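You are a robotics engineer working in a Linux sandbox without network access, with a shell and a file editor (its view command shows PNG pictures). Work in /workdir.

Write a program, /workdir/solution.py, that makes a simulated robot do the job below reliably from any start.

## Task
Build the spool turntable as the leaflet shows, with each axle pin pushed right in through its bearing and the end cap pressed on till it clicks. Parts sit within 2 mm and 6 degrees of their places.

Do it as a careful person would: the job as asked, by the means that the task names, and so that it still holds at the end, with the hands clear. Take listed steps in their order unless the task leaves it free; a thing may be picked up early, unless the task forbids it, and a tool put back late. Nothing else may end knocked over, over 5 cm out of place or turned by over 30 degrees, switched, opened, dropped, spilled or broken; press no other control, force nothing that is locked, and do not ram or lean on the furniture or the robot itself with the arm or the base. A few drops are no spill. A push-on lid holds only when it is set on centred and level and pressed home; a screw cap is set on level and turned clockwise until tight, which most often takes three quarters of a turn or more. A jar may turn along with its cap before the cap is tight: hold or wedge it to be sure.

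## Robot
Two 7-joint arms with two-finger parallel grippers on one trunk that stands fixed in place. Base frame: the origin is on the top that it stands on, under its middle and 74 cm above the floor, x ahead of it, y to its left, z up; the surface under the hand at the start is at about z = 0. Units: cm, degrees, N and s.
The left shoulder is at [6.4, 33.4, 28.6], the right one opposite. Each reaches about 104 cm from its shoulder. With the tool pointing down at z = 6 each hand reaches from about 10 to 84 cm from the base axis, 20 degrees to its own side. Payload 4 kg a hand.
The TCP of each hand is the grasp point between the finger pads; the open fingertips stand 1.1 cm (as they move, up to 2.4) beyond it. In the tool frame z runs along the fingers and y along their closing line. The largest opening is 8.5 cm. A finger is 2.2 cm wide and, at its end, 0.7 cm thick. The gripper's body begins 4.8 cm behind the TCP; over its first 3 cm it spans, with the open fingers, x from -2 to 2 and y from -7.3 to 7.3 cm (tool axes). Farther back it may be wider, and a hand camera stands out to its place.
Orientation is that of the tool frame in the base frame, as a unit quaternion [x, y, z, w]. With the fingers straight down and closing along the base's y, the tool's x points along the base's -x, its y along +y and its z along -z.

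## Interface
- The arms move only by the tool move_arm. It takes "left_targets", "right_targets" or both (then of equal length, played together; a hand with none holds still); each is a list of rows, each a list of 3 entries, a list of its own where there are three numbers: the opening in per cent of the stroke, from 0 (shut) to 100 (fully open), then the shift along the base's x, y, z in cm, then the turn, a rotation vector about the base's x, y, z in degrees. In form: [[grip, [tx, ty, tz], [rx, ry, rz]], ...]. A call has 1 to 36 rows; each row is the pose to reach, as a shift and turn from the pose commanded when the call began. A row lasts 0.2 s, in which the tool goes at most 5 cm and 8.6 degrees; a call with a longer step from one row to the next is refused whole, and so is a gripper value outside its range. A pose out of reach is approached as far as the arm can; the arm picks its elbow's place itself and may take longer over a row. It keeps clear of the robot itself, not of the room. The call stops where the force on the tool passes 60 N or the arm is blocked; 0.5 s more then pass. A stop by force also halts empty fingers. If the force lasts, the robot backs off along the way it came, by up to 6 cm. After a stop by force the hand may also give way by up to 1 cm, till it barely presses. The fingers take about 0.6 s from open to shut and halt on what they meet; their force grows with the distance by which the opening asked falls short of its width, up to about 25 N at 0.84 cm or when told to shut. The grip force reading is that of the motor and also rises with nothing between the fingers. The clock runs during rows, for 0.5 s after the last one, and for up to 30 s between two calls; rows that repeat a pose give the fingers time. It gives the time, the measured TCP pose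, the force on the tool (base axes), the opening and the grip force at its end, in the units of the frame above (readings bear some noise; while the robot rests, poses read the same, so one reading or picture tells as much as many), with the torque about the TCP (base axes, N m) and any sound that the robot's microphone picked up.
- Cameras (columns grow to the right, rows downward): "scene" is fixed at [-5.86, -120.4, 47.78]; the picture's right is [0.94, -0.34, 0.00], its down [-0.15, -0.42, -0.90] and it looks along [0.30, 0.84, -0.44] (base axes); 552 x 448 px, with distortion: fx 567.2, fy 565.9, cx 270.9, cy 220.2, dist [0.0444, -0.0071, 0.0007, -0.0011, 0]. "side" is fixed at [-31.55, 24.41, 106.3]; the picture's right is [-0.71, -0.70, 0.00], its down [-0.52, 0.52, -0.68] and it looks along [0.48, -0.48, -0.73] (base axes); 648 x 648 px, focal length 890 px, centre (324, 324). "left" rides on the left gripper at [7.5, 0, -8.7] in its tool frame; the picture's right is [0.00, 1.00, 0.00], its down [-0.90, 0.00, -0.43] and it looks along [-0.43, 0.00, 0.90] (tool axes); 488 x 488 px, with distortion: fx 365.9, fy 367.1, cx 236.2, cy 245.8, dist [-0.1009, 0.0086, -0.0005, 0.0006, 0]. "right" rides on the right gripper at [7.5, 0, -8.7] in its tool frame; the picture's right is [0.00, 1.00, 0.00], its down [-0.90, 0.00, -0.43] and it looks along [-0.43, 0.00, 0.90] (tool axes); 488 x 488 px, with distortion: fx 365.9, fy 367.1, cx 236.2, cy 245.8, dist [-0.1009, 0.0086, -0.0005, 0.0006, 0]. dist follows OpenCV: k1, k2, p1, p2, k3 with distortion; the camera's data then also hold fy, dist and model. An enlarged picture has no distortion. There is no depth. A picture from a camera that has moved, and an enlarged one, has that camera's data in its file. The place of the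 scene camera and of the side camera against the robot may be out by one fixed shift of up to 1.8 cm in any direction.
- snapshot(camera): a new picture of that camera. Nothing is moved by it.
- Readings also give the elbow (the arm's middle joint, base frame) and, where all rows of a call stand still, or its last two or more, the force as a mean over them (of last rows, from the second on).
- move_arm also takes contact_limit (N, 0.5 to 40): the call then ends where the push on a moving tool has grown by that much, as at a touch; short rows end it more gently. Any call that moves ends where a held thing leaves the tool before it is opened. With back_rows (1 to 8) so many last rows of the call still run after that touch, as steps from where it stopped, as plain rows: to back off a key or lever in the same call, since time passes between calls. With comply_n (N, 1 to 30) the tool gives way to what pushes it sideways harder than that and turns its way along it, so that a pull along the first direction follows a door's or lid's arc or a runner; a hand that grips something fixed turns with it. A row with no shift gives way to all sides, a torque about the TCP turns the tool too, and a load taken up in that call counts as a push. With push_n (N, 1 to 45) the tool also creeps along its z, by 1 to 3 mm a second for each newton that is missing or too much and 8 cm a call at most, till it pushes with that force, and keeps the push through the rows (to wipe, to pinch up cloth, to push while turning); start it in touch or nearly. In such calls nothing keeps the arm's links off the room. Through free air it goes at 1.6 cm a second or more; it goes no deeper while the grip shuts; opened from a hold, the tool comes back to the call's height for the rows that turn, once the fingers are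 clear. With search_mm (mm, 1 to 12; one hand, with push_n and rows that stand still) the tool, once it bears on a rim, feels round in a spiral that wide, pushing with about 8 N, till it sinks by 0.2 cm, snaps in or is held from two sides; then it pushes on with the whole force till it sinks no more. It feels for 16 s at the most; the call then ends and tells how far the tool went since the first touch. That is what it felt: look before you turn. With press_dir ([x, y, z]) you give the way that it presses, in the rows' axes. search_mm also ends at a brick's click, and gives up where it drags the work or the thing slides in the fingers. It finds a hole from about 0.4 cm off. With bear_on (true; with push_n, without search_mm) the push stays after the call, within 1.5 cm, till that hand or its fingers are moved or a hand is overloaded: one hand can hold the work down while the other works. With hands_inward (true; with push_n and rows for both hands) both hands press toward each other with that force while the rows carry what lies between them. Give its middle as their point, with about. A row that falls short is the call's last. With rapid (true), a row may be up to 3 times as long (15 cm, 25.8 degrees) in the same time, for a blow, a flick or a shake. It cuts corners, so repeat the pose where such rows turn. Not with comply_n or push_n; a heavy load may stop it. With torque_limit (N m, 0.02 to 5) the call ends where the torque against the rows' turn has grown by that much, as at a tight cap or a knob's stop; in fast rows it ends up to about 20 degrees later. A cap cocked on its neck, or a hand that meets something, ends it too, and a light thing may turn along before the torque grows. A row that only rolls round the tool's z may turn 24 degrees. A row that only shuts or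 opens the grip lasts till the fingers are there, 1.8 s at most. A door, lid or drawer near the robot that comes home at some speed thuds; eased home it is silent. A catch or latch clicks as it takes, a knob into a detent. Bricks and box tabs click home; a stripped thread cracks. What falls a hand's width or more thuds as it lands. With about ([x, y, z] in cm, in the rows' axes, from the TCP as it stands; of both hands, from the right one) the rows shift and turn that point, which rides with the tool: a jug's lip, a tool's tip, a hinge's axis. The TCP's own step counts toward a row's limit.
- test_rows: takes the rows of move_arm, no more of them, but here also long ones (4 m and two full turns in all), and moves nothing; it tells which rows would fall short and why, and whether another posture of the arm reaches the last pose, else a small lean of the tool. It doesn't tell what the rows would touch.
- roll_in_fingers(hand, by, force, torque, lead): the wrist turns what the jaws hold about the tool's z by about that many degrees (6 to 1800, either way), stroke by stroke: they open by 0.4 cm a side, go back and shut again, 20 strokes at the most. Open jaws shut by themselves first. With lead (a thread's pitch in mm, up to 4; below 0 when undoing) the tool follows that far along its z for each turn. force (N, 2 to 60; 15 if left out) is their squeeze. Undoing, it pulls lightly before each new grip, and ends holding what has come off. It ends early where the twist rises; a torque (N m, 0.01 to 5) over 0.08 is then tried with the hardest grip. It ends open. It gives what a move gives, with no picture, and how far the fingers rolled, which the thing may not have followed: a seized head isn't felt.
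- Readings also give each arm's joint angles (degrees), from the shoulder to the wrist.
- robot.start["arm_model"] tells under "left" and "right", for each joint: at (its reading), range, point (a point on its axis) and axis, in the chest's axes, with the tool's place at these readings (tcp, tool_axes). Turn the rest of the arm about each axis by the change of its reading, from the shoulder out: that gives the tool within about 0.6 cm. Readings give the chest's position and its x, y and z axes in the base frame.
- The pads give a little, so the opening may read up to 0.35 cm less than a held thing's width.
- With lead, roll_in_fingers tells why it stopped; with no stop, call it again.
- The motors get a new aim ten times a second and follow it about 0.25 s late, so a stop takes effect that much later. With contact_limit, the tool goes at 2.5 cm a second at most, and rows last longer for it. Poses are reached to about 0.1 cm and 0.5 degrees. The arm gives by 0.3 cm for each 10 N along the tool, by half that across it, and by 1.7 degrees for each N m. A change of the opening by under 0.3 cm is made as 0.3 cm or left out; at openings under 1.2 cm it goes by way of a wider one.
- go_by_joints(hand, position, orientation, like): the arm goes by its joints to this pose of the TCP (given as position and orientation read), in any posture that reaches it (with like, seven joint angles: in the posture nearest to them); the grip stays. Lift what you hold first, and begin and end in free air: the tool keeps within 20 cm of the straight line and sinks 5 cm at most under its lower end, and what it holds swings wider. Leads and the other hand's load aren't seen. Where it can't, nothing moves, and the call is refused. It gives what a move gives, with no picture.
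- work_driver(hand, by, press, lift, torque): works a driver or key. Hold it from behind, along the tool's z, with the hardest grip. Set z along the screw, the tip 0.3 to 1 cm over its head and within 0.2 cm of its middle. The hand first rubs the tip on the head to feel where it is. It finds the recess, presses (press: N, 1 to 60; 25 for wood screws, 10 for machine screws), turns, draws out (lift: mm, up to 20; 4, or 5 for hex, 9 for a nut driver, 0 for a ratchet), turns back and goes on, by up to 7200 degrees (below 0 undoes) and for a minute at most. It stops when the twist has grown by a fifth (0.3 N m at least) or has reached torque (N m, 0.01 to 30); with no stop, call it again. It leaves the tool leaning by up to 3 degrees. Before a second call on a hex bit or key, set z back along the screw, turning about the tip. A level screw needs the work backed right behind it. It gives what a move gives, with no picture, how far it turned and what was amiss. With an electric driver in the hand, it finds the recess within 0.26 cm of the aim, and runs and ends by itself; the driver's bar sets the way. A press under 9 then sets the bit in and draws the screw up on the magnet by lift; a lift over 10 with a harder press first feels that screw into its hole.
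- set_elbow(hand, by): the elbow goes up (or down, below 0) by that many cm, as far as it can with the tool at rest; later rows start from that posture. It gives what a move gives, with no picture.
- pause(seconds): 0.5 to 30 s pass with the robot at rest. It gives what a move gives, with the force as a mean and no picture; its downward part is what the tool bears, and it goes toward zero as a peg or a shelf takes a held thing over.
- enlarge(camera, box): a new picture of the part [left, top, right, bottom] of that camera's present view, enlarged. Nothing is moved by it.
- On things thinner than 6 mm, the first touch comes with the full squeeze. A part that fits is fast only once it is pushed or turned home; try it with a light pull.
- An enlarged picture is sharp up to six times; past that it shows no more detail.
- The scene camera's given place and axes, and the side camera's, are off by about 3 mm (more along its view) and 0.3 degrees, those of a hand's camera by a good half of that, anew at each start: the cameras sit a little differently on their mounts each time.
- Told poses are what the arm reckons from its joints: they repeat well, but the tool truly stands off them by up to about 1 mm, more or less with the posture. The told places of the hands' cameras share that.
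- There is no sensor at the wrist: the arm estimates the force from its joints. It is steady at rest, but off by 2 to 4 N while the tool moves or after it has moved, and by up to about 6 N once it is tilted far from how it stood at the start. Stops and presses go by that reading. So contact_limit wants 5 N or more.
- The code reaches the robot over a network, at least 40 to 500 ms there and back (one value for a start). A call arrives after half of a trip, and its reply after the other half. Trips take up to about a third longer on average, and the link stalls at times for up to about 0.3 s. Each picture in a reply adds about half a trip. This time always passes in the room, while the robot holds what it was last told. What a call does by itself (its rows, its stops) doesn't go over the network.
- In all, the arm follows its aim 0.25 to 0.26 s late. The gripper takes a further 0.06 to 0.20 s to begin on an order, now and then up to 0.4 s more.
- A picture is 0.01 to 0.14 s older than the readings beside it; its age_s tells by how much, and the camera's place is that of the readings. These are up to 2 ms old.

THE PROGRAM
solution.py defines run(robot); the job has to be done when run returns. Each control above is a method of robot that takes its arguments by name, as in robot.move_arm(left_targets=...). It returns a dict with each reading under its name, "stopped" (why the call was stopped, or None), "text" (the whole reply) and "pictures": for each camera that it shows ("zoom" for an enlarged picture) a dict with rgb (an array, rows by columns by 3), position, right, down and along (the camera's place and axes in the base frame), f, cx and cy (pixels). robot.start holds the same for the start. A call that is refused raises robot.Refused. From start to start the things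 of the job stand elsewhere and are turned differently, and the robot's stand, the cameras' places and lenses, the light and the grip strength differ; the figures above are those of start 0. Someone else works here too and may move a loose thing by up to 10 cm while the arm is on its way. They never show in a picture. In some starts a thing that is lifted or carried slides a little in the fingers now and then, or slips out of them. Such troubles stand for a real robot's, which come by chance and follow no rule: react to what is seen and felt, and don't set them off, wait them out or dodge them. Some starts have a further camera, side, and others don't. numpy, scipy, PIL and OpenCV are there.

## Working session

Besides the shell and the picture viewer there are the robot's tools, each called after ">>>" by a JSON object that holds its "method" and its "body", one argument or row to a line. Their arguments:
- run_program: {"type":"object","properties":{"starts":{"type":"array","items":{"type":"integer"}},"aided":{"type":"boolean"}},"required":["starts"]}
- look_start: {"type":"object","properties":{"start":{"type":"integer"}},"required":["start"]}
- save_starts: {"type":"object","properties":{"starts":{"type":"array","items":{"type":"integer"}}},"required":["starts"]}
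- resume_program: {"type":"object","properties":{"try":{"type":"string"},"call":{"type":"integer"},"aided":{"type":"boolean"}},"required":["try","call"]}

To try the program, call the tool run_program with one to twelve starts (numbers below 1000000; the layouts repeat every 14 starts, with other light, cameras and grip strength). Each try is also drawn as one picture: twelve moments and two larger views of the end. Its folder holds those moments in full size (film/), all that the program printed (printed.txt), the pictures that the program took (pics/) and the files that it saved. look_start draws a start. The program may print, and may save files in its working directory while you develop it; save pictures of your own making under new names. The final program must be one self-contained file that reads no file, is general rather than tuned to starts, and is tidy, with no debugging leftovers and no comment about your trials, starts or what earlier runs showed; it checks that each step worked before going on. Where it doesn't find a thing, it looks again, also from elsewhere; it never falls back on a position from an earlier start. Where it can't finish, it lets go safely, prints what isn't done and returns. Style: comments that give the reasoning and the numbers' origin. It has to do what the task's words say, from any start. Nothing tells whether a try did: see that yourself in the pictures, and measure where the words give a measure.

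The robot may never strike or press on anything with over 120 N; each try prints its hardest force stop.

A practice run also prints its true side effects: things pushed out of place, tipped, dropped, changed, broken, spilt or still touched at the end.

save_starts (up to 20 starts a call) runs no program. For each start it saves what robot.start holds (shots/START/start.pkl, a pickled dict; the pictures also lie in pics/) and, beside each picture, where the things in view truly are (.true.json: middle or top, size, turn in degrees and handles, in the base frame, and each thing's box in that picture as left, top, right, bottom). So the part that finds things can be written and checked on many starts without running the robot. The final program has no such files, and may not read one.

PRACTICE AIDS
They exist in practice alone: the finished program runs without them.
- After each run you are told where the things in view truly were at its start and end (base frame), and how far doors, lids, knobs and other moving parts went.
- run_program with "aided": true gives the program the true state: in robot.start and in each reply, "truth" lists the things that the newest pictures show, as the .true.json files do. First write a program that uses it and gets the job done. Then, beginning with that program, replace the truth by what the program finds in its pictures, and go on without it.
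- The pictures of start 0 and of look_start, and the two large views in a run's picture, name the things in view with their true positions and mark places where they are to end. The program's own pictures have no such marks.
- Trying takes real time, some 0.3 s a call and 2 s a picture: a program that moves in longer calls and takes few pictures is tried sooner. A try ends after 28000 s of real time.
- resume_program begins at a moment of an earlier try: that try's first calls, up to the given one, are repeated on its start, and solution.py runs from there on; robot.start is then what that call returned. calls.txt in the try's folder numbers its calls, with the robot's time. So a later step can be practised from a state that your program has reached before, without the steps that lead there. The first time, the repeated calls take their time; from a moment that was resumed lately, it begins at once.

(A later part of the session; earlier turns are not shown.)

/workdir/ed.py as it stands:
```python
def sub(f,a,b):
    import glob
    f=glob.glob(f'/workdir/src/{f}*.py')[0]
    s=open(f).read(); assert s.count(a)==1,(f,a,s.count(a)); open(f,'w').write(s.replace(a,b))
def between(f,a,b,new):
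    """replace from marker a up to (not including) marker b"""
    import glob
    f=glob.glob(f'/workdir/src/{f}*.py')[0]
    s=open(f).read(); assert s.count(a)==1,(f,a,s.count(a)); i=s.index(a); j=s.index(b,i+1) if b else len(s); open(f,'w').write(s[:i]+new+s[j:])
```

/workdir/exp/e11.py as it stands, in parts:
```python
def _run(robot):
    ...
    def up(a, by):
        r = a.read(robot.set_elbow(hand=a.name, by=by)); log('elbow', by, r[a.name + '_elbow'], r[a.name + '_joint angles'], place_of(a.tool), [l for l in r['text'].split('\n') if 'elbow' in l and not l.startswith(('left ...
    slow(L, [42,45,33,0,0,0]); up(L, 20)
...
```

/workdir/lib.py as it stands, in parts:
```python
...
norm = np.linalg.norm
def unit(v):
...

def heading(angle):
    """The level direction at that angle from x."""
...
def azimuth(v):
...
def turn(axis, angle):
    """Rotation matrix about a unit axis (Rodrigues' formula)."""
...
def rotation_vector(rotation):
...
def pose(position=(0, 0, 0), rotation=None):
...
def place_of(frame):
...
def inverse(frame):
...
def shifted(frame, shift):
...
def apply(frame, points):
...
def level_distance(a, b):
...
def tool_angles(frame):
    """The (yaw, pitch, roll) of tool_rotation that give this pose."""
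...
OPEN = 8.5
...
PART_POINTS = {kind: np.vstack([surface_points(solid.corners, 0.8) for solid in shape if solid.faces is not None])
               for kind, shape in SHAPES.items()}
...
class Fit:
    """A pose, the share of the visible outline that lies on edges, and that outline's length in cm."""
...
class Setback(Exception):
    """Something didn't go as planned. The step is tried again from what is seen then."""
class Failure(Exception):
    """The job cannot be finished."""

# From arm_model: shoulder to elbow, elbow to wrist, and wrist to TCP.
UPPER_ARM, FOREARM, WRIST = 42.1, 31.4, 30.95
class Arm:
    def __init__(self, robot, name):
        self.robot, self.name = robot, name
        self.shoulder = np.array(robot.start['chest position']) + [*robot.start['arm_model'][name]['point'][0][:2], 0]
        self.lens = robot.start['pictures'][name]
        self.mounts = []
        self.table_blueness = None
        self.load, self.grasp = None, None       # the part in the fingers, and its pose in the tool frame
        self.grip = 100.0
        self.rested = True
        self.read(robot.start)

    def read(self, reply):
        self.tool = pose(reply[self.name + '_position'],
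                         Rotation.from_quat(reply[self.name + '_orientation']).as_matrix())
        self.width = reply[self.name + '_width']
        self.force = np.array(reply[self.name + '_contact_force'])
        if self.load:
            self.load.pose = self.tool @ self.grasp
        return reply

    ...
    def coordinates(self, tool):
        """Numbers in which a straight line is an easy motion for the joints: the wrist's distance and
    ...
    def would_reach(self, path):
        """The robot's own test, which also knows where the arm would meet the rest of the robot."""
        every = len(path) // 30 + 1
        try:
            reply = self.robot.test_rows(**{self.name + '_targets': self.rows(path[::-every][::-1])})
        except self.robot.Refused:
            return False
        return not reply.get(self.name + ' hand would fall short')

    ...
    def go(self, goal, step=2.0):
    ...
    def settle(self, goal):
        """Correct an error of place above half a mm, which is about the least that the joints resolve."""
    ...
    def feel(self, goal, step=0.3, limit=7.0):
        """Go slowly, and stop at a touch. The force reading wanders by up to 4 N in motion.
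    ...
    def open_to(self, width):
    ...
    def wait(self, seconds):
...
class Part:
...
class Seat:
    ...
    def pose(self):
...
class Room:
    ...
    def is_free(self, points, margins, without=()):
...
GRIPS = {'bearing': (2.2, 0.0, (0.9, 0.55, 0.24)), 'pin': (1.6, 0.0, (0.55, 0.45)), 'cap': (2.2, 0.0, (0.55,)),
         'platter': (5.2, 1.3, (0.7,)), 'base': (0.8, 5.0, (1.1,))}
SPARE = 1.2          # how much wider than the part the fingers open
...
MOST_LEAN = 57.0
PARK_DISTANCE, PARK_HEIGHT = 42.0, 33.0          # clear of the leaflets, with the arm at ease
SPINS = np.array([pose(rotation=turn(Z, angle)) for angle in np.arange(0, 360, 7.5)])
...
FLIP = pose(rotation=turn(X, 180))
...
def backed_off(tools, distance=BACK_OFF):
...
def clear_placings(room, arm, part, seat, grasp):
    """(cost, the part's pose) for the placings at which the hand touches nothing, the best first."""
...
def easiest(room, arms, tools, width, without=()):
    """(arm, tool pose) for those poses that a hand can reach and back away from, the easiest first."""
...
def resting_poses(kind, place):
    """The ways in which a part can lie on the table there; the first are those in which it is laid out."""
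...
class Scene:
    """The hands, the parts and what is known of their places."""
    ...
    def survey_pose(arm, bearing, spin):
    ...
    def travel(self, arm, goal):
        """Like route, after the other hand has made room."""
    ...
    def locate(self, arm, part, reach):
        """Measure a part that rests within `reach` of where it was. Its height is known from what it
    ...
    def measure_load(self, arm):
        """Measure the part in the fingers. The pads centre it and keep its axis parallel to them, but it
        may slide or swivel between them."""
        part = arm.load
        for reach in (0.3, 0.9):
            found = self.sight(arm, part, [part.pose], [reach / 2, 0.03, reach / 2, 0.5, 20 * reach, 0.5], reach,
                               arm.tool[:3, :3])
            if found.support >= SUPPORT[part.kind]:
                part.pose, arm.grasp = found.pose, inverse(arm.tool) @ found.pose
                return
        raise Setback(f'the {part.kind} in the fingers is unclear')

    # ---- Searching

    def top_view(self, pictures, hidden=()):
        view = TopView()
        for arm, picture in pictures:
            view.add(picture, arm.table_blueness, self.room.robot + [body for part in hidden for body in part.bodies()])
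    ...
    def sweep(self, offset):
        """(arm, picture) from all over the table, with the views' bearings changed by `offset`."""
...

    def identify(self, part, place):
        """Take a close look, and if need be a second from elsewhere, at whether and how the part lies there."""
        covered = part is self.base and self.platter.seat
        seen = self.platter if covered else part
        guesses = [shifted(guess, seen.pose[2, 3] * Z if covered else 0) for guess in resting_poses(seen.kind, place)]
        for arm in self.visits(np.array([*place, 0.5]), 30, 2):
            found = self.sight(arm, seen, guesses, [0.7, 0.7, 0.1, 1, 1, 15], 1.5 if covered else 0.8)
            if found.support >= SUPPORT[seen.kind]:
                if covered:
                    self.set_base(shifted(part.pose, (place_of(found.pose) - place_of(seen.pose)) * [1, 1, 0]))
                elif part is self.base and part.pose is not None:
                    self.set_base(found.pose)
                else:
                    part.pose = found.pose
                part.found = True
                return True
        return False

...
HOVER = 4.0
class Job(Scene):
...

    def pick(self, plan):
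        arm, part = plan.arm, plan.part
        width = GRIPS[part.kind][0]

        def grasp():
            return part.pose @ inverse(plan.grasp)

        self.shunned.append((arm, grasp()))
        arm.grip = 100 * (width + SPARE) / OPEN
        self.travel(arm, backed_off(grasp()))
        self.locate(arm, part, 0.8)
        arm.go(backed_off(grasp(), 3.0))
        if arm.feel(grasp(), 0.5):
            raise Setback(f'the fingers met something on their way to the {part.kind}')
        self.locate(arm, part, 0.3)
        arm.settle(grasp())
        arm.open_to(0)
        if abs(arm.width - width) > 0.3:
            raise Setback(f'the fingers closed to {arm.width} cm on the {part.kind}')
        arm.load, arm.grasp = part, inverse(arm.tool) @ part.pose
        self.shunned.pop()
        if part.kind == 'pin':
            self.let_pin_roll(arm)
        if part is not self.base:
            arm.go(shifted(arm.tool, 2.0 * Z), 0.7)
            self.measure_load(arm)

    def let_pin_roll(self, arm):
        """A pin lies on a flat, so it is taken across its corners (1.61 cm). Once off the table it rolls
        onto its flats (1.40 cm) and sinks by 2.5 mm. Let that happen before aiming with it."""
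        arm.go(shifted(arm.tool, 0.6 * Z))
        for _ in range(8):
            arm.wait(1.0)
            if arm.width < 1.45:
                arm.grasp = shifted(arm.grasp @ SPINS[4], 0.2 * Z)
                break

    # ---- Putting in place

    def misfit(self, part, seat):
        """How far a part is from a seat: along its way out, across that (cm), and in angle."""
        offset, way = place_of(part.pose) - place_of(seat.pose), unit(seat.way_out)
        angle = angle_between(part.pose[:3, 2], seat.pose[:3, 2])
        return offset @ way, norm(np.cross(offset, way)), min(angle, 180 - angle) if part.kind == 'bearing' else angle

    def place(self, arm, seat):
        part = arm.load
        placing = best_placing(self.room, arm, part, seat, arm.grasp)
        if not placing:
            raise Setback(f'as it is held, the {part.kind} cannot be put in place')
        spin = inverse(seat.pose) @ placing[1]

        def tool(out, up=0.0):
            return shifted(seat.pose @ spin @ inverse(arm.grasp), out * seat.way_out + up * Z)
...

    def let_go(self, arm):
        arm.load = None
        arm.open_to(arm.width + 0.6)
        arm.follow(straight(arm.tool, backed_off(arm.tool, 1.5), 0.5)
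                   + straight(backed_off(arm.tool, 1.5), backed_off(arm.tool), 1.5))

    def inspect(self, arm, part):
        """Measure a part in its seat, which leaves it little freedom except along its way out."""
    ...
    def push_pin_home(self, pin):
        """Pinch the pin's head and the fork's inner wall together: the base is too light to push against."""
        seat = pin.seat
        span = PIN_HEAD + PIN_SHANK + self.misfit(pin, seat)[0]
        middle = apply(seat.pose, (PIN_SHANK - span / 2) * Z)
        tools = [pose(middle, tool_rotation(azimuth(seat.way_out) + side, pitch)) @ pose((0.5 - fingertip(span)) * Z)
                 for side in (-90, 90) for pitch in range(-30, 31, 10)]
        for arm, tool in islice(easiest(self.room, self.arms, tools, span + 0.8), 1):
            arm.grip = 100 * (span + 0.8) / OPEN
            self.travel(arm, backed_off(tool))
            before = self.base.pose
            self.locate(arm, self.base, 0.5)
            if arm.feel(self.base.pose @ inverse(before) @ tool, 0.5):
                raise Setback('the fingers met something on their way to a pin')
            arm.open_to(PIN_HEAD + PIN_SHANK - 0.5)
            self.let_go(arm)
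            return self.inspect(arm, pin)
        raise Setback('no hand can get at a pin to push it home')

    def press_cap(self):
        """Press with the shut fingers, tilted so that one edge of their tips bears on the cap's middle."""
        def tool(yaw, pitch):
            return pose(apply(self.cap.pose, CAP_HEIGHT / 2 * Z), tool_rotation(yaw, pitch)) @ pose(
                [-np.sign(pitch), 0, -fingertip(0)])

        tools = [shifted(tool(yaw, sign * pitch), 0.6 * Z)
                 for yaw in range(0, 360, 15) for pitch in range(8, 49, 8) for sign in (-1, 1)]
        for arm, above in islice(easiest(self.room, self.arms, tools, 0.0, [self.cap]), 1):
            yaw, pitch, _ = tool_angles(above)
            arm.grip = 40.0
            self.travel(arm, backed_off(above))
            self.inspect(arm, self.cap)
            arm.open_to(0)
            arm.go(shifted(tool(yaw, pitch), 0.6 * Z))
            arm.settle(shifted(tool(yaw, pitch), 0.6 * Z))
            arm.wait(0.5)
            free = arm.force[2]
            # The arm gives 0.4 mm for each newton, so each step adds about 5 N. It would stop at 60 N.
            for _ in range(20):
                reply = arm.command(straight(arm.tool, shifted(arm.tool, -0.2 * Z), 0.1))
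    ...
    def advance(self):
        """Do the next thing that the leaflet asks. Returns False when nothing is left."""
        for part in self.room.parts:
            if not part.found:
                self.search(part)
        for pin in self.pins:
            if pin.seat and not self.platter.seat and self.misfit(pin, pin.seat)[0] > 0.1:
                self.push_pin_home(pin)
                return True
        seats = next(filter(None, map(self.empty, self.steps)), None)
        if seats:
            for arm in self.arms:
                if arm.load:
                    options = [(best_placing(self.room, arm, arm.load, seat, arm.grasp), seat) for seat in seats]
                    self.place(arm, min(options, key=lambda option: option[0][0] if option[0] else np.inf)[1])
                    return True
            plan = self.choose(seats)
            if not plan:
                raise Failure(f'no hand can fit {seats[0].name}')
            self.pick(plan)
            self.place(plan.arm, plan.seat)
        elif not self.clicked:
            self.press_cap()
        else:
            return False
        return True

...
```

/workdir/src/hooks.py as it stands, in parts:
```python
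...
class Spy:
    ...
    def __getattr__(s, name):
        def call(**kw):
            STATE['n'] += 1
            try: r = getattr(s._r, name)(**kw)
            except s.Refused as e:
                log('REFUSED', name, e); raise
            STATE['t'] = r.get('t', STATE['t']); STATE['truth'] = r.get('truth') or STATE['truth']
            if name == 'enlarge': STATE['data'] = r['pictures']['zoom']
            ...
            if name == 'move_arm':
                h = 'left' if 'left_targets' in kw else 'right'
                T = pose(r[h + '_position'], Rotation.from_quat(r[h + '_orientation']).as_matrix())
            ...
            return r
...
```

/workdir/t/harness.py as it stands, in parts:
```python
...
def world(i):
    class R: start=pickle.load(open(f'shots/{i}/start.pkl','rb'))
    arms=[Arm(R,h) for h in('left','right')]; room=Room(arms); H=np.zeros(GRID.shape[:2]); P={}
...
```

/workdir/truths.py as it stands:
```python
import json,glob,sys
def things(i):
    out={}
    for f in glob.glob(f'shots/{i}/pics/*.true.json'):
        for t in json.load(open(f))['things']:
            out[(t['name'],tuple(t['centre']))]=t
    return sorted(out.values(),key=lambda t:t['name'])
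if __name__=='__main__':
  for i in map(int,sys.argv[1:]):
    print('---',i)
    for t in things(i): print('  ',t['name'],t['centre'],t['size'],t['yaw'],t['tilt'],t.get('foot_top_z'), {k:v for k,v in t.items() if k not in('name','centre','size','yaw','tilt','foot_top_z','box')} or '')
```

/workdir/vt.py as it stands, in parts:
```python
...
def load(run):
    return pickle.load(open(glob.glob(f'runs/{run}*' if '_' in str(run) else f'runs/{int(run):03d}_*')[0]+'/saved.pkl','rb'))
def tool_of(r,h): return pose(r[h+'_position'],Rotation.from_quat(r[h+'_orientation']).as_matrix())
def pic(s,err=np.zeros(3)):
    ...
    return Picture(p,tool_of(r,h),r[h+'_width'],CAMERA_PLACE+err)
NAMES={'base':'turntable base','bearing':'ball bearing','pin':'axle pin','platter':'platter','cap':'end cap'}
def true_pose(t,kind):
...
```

```bash
cd /workdir && python3 - <<'EOF'
from ed import *
sub(6,"PARK_DISTANCE, PARK_HEIGHT = 42.0, 33.0 ","PARK_DISTANCE, PARK_HEIGHT = 39.0, 33.0 ")
between(8,'    def pick(self','    def let_pin_roll','''    def pick(self, plan):
        arm, part = plan.arm, plan.part
        width = GRIPS[part.kind][0]

        def grasp():
            return part.pose @ inverse(plan.grasp)

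        self.shunned.append((arm, grasp()))
        arm.grip = 100 * (width + SPARE) / OPEN
        if not self.travel(arm, backed_off(grasp())):
            raise Setback(f'the {arm.name} hand has no way to the {part.kind}')
        self.locate(arm, part, 0.8)
        arm.go(backed_off(grasp(), 3.0))
        if arm.feel(grasp(), 0.5):
            raise Setback(f'the fingers met something on their way to the {part.kind}')
        self.locate(arm, part, 0.3)
        if norm(place_of(grasp()) - place_of(arm.tool)) > 0.1:
            arm.go(grasp())
        arm.open_to(0)
        if abs(arm.width - width) > 0.3:
            raise Setback(f'the fingers closed to {arm.width} cm on the {part.kind}')
        arm.load, arm.grasp = part, inverse(arm.tool) @ part.pose
        self.shunned.pop()
        if part.kind == 'pin':
            # It may roll in the fingers once it is off the table. Let that happen before it is carried.
            arm.go(shifted(arm.tool, 0.6 * Z))
            arm.wait(3.0)
        if part is not self.base:
            arm.go(shifted(arm.tool, 2.0 * Z), 0.7)
            self.measure_load(arm)

''')
between(8,'    def let_pin_roll','    # ---- Putting in place','')
sub(7,'''        part = arm.load
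        for reach in (0.3, 0.9):
            found = self.sight(arm, part, [part.pose], [''','''        part = arm.load
        guesses = [part.pose]
        if part.kind == 'pin':
            # A pin lies on a flat, so it is taken across its corners (1.61 cm). In the fingers it may roll
            # onto its flats (1.40 cm) and sink by 2.5 mm. The opening tells how far it has rolled.
            for _ in range(5):
                if 1.44 < arm.width < 1.57:
                    arm.wait(1.0)
            was = (azimuth(arm.grasp[1]) + 30) % 60 - 30
            now = 30.0 if arm.width < 1.5 else 0.0
            rolled = part.pose @ pose(rotation=turn(Z, was - now))
            guesses = [rolled] + [shifted(rolled, 0.25 * arm.tool[:3, 2])] * int(abs(abs(was) - now) > 15)
        for reach in (0.3, 0.9):
            found = self.sight(arm, part, guesses, [''')
between(8,'    def place(self','    def let_go(','''    def approach(self, arm, seat):
        """Carry the load over a seat. Returns the way it is to lie there, in the seat's frame."""
        for _, frame in islice(clear_placings(self.room, arm, arm.load, seat, arm.grasp), 5):
            above = shifted(frame @ inverse(arm.grasp), seat.way_out + HOVER * Z)
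            if arm.load is self.platter and seat.holder:
                # The platter hides the base, unless it is held well ahead of it.
                above = shifted(above, -2.0 * Z - 6.0 * unit(above[:3, 0] * [1, 1, 0]))
            if self.travel(arm, above):
                return inverse(seat.pose) @ frame
        raise Setback(f'as it is held, the {arm.load.kind} cannot be brought to its place')

    def place(self, arm, seat):
        part = arm.load
        spin = self.approach(arm, seat)

        def tool(out):
            """The hand's pose with the part that share of its way out from the seat."""
            # A part that has rolled in the fingers is not rolled back.
            frame = seat.pose @ spin @ pose(rotation=turn(Z, azimuth(held[1]) - azimuth(arm.grasp[1])))
            return shifted(frame @ inverse(arm.grasp), out * seat.way_out)

        def look(reach):
            self.measure_load(arm)
            if seat.holder:
                self.locate(arm, self.base, reach)

        held = arm.grasp
        look(0.8)
        if part is self.platter:
            arm.go(shifted(tool(1), 2.0 * Z))
        if arm.feel(tool(1), 0.5):
            raise Setback(f'the {part.kind} met something above its place')
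        for _ in range(3):
            self.measure_load(arm) if part is self.platter else look(0.3)
            error = norm(place_of(tool(1)) - place_of(arm.tool))
            arm.settle(tool(1))
            if error < 0.3:
                break
        # The loose base gives way to a pin, so the pin goes 2 mm further, till its head meets the fork.
        short = arm.feel(tool(-0.1 if part.kind == 'pin' and seat.holder else 0))
        if short > 0.35:
            arm.go(tool(1), 0.5)
            raise Setback(f'the {part.kind} stuck {short:.1f} cm short of its place')
        if seat.holder and part is not self.platter:
            look(0.5)
            out, across, _ = self.misfit(part, seat)
            if out > (0.8 if part.kind == 'pin' else 0.5) or across > 0.25:
                arm.go(shifted(arm.tool, seat.way_out), 0.5)
                raise Setback(f'the {part.kind} missed its place')
        self.let_go(arm)
        if seat.holder:
            part.seat = seat
            self.inspect(arm, part)

''')
sub(8,"""        for arm, tool in islice(easiest(self.room, self.arms, tools, span + 0.8), 1):
            arm.grip = 100 * (span + 0.8) / OPEN
            self.travel(arm, backed_off(tool))
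""","""        for arm, tool in islice(easiest(self.room, self.arms, tools, span + 0.8), 5):
            arm.grip = 100 * (span + 0.8) / OPEN
            if not self.travel(arm, backed_off(tool)):
                continue
""")
sub(8,"""tools, 0.0, [self.cap]), 1):
            yaw, pitch, _ = tool_angles(above)
            arm.grip = 40.0
            self.travel(arm, backed_off(above))
""","""tools, 0.0, [self.cap]), 5):
            yaw, pitch, _ = tool_angles(above)
            arm.grip = 40.0
            if not self.travel(arm, backed_off(above)):
                continue
""")
sub(8,"""                    options = [(best_placing(self.room, arm, arm.load, seat, arm.grasp), seat) for seat in seats]
                    self.place(arm, min(options, key=lambda option: option[0][0] if option[0] else np.inf)[1])
""","""                    self.place(arm, min(seats, key=lambda seat: next(
                        clear_placings(self.room, arm, arm.load, seat, arm.grasp), [np.inf])[0]))
""")
EOF
cat > t/fake.py <<'EOF'
# dev: kinematic stand-in for the robot, with perfect sight. ./py t/fake.py LAYOUT[:SEED] ...
import sys,time,io,contextlib
from vt import *
from truths import things
from harness import world
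EXTRA={3:[dict(name='end cap',centre=[6.8,-41.4,.8],yaw=0,tilt=0)],12:[dict(name='axle pin',centre=[5.8,-18.3,.7],yaw=157,tilt=90)]}
class Refused(Exception): pass
class Kin:
    def __init__(s,m,chest):
        s.at=np.array(m['at']); s.q=s.at.copy(); s.lim=np.array(m['range']); s.p=np.array(m['point'])+chest; s.a=[unit(np.array(a)) for a in m['axis']]
        s.T0=pose(np.array(m['tcp'])+chest,Rotation.from_matrix(np.array(m['tool_axes']).T).as_matrix()); s.cmd=s.T0.copy(); s.w=8.5; s.held=None
    def fk(s,q):
        T=np.eye(4); J=[]
        for p,a,d in zip(s.p,s.a,q-s.at):
            J.append((apply(T,p),T[:3,:3]@a)); R=turn(a,d); T=T@pose(p-R@p,R)
        T=T@s.T0
        return T,np.array([np.r_[np.cross(a,T[:3,3]-p),a*30] for p,a in J]).T
    def ik(s,q,G):
        q=q.copy()
        for _ in range(12):
            T,J=s.fk(q); e=np.r_[G[:3,3]-T[:3,3],30*np.radians(rotation_vector(G[:3,:3]@T[:3,:3].T))]
            if norm(e)<.01: break
            q=np.clip(q+np.degrees(J.T@np.linalg.solve(J@J.T+.5*np.eye(6),e*min(1,1.5/norm(e)))),*s.lim.T)
        return q,norm(e)
class Fake:
    Refused=Refused
    def __init__(s,i,seed):
        s.start=pickle.load(open(f'shots/{i}/start.pkl','rb')); s.rng=np.random.RandomState(seed); s.seed=seed; s.t=0; s.notes=[]
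        s.k={h:Kin(s.start['arm_model'][h],np.array(s.start['chest position'])) for h in('left','right')}
        ts=things(i)+EXTRA.get(i,[]); s.parts=[Part(k,true_pose(t,k)) for k,n in NAMES.items() for t in ts if t['name']==n]
        _,s.room,_=world(i); s.room.parts=s.parts; s.base=s.parts[0]; s.movers=int(seed>0); s.nclose=0; s.when=s.rng.randint(0,9)
    def reply(s,text='',stopped=None):
        r=dict(text=text,stopped=stopped,t=s.t)
        for h,k in s.k.items():
            T=k.fk(k.q)[0]; r.update({h+'_position':T[:3,3],h+'_orientation':Rotation.from_matrix(T[:3,:3]).as_quat(),h+'_width':k.w,h+'_contact_force':[0,0,0],h+'_joint angles':k.q})
            if k.held:
                if k.held is s.base: s.move(s.base,T@k.g)
                k.held.pose=T@k.g
        return r
    def on_base(s): return [p for p in s.parts if p is not s.base and level_distance(place_of(p.pose),place_of(s.base.pose))<6.3 and not any(k.held is p for k in s.k.values())]
    def move(s,p,F):
        D=F@inverse(p.pose)
        for o in [p]+(s.on_base() if p is s.base else []): o.pose=D@o.pose
    def coworker(s,p):
        for _ in range(200):
            F=pose(place_of(p.pose)+heading(s.rng.rand()*360)*s.rng.uniform(4,10),turn(Z,s.rng.uniform(-25,25))@p.pose[:3,:3])
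            if p.kind=='bearing': F=resting_poses('bearing',place_of(F))[0]
            pts=apply(F,PART_POINTS[p.kind]); pts[:,2]=np.maximum(pts[:,2],1.6)
            if s.room.is_free(pts,np.full(len(pts),1.5),[p]+(s.on_base() if p is s.base else [])): s.notes.append(f'moved {p.kind} to {place_of(F).round()}'); s.move(p,F); return
    def run(s,kw,commit):
        h='left' if 'left_targets' in kw else 'right'; k=s.k[h]; q=k.q; prev=k.cmd; short=False
        for g,t,r in kw[h+'_targets']:
            G=pose(k.cmd[:3,3]+t,Rotation.from_rotvec(r,degrees=True).as_matrix()@k.cmd[:3,:3])
            if commit and (norm(G[:3,3]-prev[:3,3])>5 or norm(rotation_vector(G[:3,:3]@prev[:3,:3].T))>8.6): raise Refused('step')
            q,e=k.ik(q,G); short|=e>.3; prev=G
        if not commit: return {h+' hand would fall short':short,'text':''}
        assert len(kw[h+'_targets'])<=36
        k.q=q; T=k.cmd=k.fk(q)[0]; s.t+=.6+.2*len(kw[h+'_targets']); w=g*.085; text=''
        if short: s.notes.append('SHORT')
        if abs(q[2])>95 or q[1]<0: s.notes.append(f'FLIP {q.round()}')
        if k.held and w>k.w: k.held=None
        if not k.held:
            if g==0 and k.w>0:
                near=[p for p in s.parts if norm(apply(p.pose,GRIPS[p.kind][1]*Z)-apply(T,1.7*Z))<1.6 and k.w>GRIPS[p.kind][0]>k.w-1.4]
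                if near:
                    p=k.held=near[0]; k.g=inverse(T)@p.pose; w=GRIPS[p.kind][0]; s.nclose+=1
                    if p.kind=='pin' and s.rng.rand()<.5: w=1.4; k.g=shifted(k.g@SPINS[4],.25*Z)
            k.w=w
            if k.w==0 and T[2,3]<9.2: text='click'
        return s.reply(text)
    def move_arm(s,**kw): return s.run(kw,True)
    def test_rows(s,**kw): return s.run(kw,False)
    def pause(s,seconds): s.t+=seconds; return s.reply()
    def set_elbow(s,hand,by):
        k=s.k[hand]; G=k.fk(k.q)[0]
        while abs(k.q[2])>30:
            n=np.linalg.svd(k.fk(k.q)[1])[2][-1]; q,e=k.ik(k.q-3*n*np.sign(n[2]*k.q[2]),G)
            if abs(q[2])>abs(k.q[2])-.1: break
            k.q=q
        return s.reply()
def sight(self,arm,part,guesses,spread,reach,axes=None,shape=None):
    F=arm.robot; who=sys._getframe(1).f_code.co_name
    p=min((p for p in F.parts if p.kind==part.kind),key=lambda p:norm(place_of(p.pose)-place_of(guesses[0])))
    if F.movers and F.nclose>=F.when and who=='locate' and not part.seat and (p is F.base or F.rng.rand()<.5): F.movers=0; F.coworker(p)
    if norm(place_of(p.pose)-place_of(guesses[0]))>reach+(1.5 if who=='identify' else .4): return Fit(guesses[0])
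    T=p.pose
    if part.kind!='base' and who!='identify':
        T=min([T@f@sp for f in([pose(),FLIP] if part.kind=='bearing' else [pose()]) for sp in (SPINS[::8] if part.kind=='pin' else [None] ) for sp in [sp if sp is not None else pose(rotation=turn(Z,azimuth((inverse(T@f)@guesses[0])[:3,0])))]],key=lambda t:norm(t-guesses[0]))
    return Fit(T,1,10)
def survey(self):
    F=self.arms[0].robot
    for arm in self.arms:
        arm.go(shifted(arm.tool, max(PARK_HEIGHT - arm.tool[2, 3], 0) * Z), 3.0); arm.go(self.survey_pose(arm, *arm.coordinates(arm.tool)[[1, 5]]), 3.0)
    n=len(self.sweep(0))
    if n<10: F.notes.append(f'only {n} views')
    self.room.heights=F.room.heights; self.room.rack=F.room.rack
    for b,p in zip(self.bearings,[p for p in F.parts if p.kind=='bearing']): b.pose,b.found=p.pose.copy(),True
    for kind in('base','pin','platter','cap'):
        for a,p in zip([p for p in self.room.parts if p.kind==kind],[p for p in F.parts if p.kind==kind]):
            if not self.identify(a,place_of(p.pose)[:2]): F.notes.append('unseen '+kind)
def search(self,part):
    F=self.arms[0].robot; known=[o for o in self.room.parts if o.found and o.kind==part.kind]
    p=[p for p in F.parts if p.kind==part.kind and all(norm(place_of(p.pose)-place_of(o.pose))>.5 for o in known if not o.seat) and (p is F.base or p not in F.on_base())][0]
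    if not self.identify(part,place_of(p.pose)[:2]): raise Failure('search '+part.kind)
Scene.sight=sight; Scene.survey=survey; Scene.search=search; Arm.look=lambda s,*a:None
_pick=Job.pick; _lg=Job.let_go
def pick(self,plan):
    a=tool_angles(plan.part.pose@inverse(plan.grasp)); plan.arm.robot.seq.append(f"{plan.part.kind[:2]}{plan.arm.name[0].upper()}{plan.cost:.1f}{'' if plan.seat.holder else '*'}({a[1]:.0f},{a[2]:.0f}"); _pick(self,plan)
def let_go(self,arm):
    a=tool_angles(arm.tool); flat='!' if arm.load and arm.load.kind=='pin' and abs((azimuth(arm.load.pose[2])+60)%60-30)>5 else ''
    arm.robot.seq[-1]+=f">{a[1]:.0f},{a[2]:.0f}{flat})"; _lg(self,arm)
Job.pick=pick; Job.let_go=let_go
def one(arg):
    i,seed=(list(map(int,arg.split(':')))+[0])[:2]; F=Fake(i,seed); F.seq=[]; t=time.time(); out=io.StringIO()
    with contextlib.redirect_stdout(out): run(F)
    o=[l for l in out.getvalue().split('\n') if l and 'built' not in l]
    from collections import Counter
    return f"{arg} {'OK' if 'built' in out.getvalue() else 'FAIL'} {time.time()-t:.0f}s t={F.t:.0f} {' '.join(F.seq[:16]) if VERB or 'built' not in out.getvalue() else len(F.seq)} {list(dict.fromkeys(F.notes))[:3] or ''} {[f'{n}x{l[:70]}' for l,n in Counter(x.replace('Trying again: ','') for x in o).items()] or ''}"
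VERB='-v' in sys.argv
if __name__=='__main__':
    from multiprocessing import Pool
    with Pool(2) as p:
        for l in p.imap(one,[a for a in sys.argv[1:] if a!='-v']): print(l,flush=True)
EOF
export OMP_NUM_THREADS=1 OPENBLAS_NUM_THREADS=1; ./py t/fake.py -v 0 1 2 3 4 5 6 7 8 9 10 11 12 13 2>&1 | tail -30
```

```text
0 FAIL 14s t=287 beR0.2(7,-7>7,-0) beR0.3(-0,-7>-0,7) beR0.5(7,-7>7,7) piL3.8(0,0 piL4.5(0,0 piL4.6(-15,0 piR4.8(15,0 piL5.3(0,0 piL6.0(0,0 piL6.1(-15,0 piR6.3(15,0 piL6.8(0,0 piL7.5(0,0 piL7.6(-15,0 piR7.8(15,0 piL8.3(0,0  ['20xthe left hand has no way to the pin.', '5xthe fingers closed to 0.0 cm on the pin.', '1xGiving up: too much went wrong.']
1 FAIL 14s t=356 beL0.0(0,0 beL0.1(-0,-7 beR0.2(7,0>8,-0) beR0.3(7,0>7,7) beR0.6(15,0>15,7) piL0.0(0,0 piL0.8(-0,0 piL1.5(0,0 piL0.0(0,0 piL0.8(0,0>-0,0) piL2.7(-7,0 piL3.5(-22,0 piL4.0(15,0 piL4.2(-7,0 piL5.0(-22,0 piL5.2(0,0  ['2xthe left hand has no way to the bearing.', '13xthe left hand has no way to the pin.', '10xthe fingers closed to 0.0 cm on the pin.', '1xGiving up: too much went wrong.']
2 OK 12s t=340 beL0.0(0,0 beL0.0(-0,0>-0,-0) beL0.1(-0,0>-0,0) beL0.1(-0,-7>-0,0) piL0.0(0,0 piL0.4(-7,0>-8,0) piL0.8(0,0>-0,-0) piL0.8(0,0>-0,-8!) beL0.0(0,0>-0,0) plR0.5(7,0 plR0.5(15,0 plR0.5(15,0 plR0.6(15,0 plR0.6(15,0 plR1.2(23,0 plR2.0(7,0  ['1xthe left hand has no way to the bearing.', '1xthe left hand has no way to the pin.', '16xthe left hand cannot get out of the way.']
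3 FAIL 13s t=501 beL0.0(0,0 beL0.1(-0,-7 beR0.3(7,0>8,-8) beR0.9(7,0>8,15) beR1.5(22,0>22,7) piL2.1(0,0 piL2.1(0,0 piL2.9(0,0 piL3.4(0,0>-0,22!) piL3.5(-22,0 piL3.6(0,0>0,8!) piL4.3(22,0 piL5.0(-22,0 piL5.8(22,0 piL6.5(-22,0 piL7.3(22,0  ['2xthe left hand has no way to the bearing.', '3xthe left hand has no way to the pin.', '20xthe fingers closed to 0.0 cm on the pin.', '1xGiving up: too much went wrong.']
4 FAIL 9s t=226 beL0.0(0,0 beL0.0(-0,0>-0,-0) beL0.1(-0,0>-0,0) beL0.1(7,0>7,-0) piL0.0(0,0 piL0.4(-7,0>-8,0) piL0.8(0,0 piL1.5(0,0 piL1.6(15,0>15,0)  ['1xthe left hand has no way to the bearing.', '3xthe left hand has no way to the pin.', '1xGiving up: no hand can fit axle pin 3.']
5 FAIL 5s t=415 beR0.3(8,8>8,0) beR0.3(-7,-7>-8,8) beR0.4(-7,-7>-8,-8) piR2.8(-7,0>-7,7!) piR4.3(22,0 piR5.8(22,0 piR7.3(22,0 piR8.8(22,0 piR10.3(22,0 piR11.8(22,0 piR13.3(22,0 piR14.8(22,0 piR16.3(22,0 piR17.8(22,0 piR19.3(22,0 piR20.8(22,0  ['25xthe fingers closed to 0.0 cm on the pin.', '1xGiving up: too much went wrong.']
6 FAIL 4s t=197 beL0.0(0,0>0,-0) beL0.0(0,0>0,0) beL0.0(0,0>0,-0) piL0.1(0,0>0,-0) piL1.2(7,0>7,-0)  ['1xGiving up: no hand can fit axle pin 1.']
7 FAIL 12s t=788 beL0.0(0,0 beL0.0(-0,0>-0,0) beL0.1(-0,0>-0,-0) beL0.2(7,0>7,-0) piL0.0(0,0>-0,0) piL0.4(-7,0>-8,23!) piL1.6(-15,0 piL2.4(15,0 piL3.1(-15,0 piL3.9(15,0 piR4.3(-15,0 piL4.6(-15,0 piR4.9(15,0 piL5.4(15,0 piR5.8(-15,0 piL6.1(-15,0  ['1xthe left hand has no way to the bearing.', '24xthe fingers closed to 0.0 cm on the pin.', '1xGiving up: too much went wrong.']
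8 OK 6s t=309 beL0.0(0,0>0,-0) beL0.0(0,0>0,0) beL0.0(0,0>0,-0) piL0.0(0,0>0,0) piL0.0(0,0>0,8!) piL0.8(0,0>-0,-0) beL0.0(-0,0>0,-0) plR0.4(8,0 plR0.4(7,0 plR0.4(7,0 plR0.5(15,0 plL0.5(-15,0>-15,0) caL0.6(-15,0 caL0.8(15,0>15,-0)  ['4xthe left hand cannot get out of the way.', '1xthe left hand has no way to the cap.']
9 FAIL 6s t=204 beL0.1(0,0 beL0.2(-0,-7 beR0.2(7,0>7,-8) beR0.3(7,-7>7,7) beR0.5(15,0>15,-0) piL0.4(8,0 piL1.2(-7,0>-8,-0) piL2.9(0,0>-0,7!)  ['2xthe left hand has no way to the bearing.', '1xthe left hand has no way to the pin.', '1xGiving up: no hand can fit axle pin 2.']
10 FAIL 13s t=212 beR0.3(7,-7>8,8) beR0.3(7,0>8,-8) beL0.7(0,0 beL0.8(-0,-7 beR1.1(22,0>22,-0) piL2.3(0,0 piL3.1(-0,0 piL3.5(7,0>7,15!) piL3.8(0,0 piL4.6(-0,0 piR4.8(15,0 piL5.2(0,0 piL5.6(23,0 piL6.1(-0,0 piR6.3(15,0 piL6.4(-23,0  ['2xthe left hand has no way to the bearing.', '19xthe left hand has no way to the pin.', '4xthe left hand cannot get out of the way.', '1xGiving up: too much went wrong.']
11 FAIL 16s t=242 beL0.0(0,0 beL0.0(-0,0>-0,0) beL0.1(-0,0>-0,0) beL0.1(-0,-7>-0,-7) piL0.2(0,0 piL0.8(0,0>-0,-0) piL1.2(7,0>7,-0) piR4.9(7,0 piR6.4(7,0 piR7.9(7,0 piR9.4(7,0 piR10.9(7,0 piR12.4(7,0 piR13.9(7,0 piR15.4(7,0 piR16.9(7,0  ['1xthe left hand has no way to the bearing.', '1xthe left hand has no way to the pin.', '23xthe left hand cannot get out of the way.', '1xGiving up: too much went wrong.']
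12 FAIL 13s t=282 beL0.0(0,0 beL0.1(-0,-7 beR0.6(15,0>15,-0) beL1.0(15,8>15,7) beL1.1(23,0>23,-0) piL0.0(0,0 piL0.0(0,0>0,0) piL1.6(-15,0 piL2.4(15,0 piL2.4(15,0 piL3.1(-15,0 piL3.1(-15,0 piL3.4(8,0  ['2xthe left hand has no way to the bearing.', '2xthe left hand has no way to the pin.', '4xthe fingers closed to 0.0 cm on the pin.', '17xas it is held, the pin cannot be brought to its place.', '1xGiving up: too much went wrong.']
13 FAIL 7s t=215 beL0.0(0,0 beL0.1(-0,-7 beR0.3(7,0>8,8) beL0.9(15,8>15,-0) beL0.9(15,8>15,7) piL0.1(0,0>0,0) piL3.4(-7,0>-7,30!)  ['2xthe left hand has no way to the bearing.', '1xGiving up: no hand can fit axle pin 3.']
```

```bash
cd /workdir; ls; wc -l src/*.py t/fake.py
```

```text
__pycache__
build.sh
dev.sh
dims.py
ed.py
exp
lib.py
mont.py
pics
plotlay.py
py
runs
rv.py
shots
show.py
solution.py
src
start0
t
truths.py
vt.py
   96 src/1_geo.py
  151 src/2_shapes.py
  172 src/3_vision.py
  105 src/4_map.py
  179 src/5_arm.py
  316 src/6_plan.py
  234 src/7_scene.py
  263 src/8_job.py
   76 src/dev0.py
   83 src/hooks.py
  123 t/fake.py
 1798 total
```

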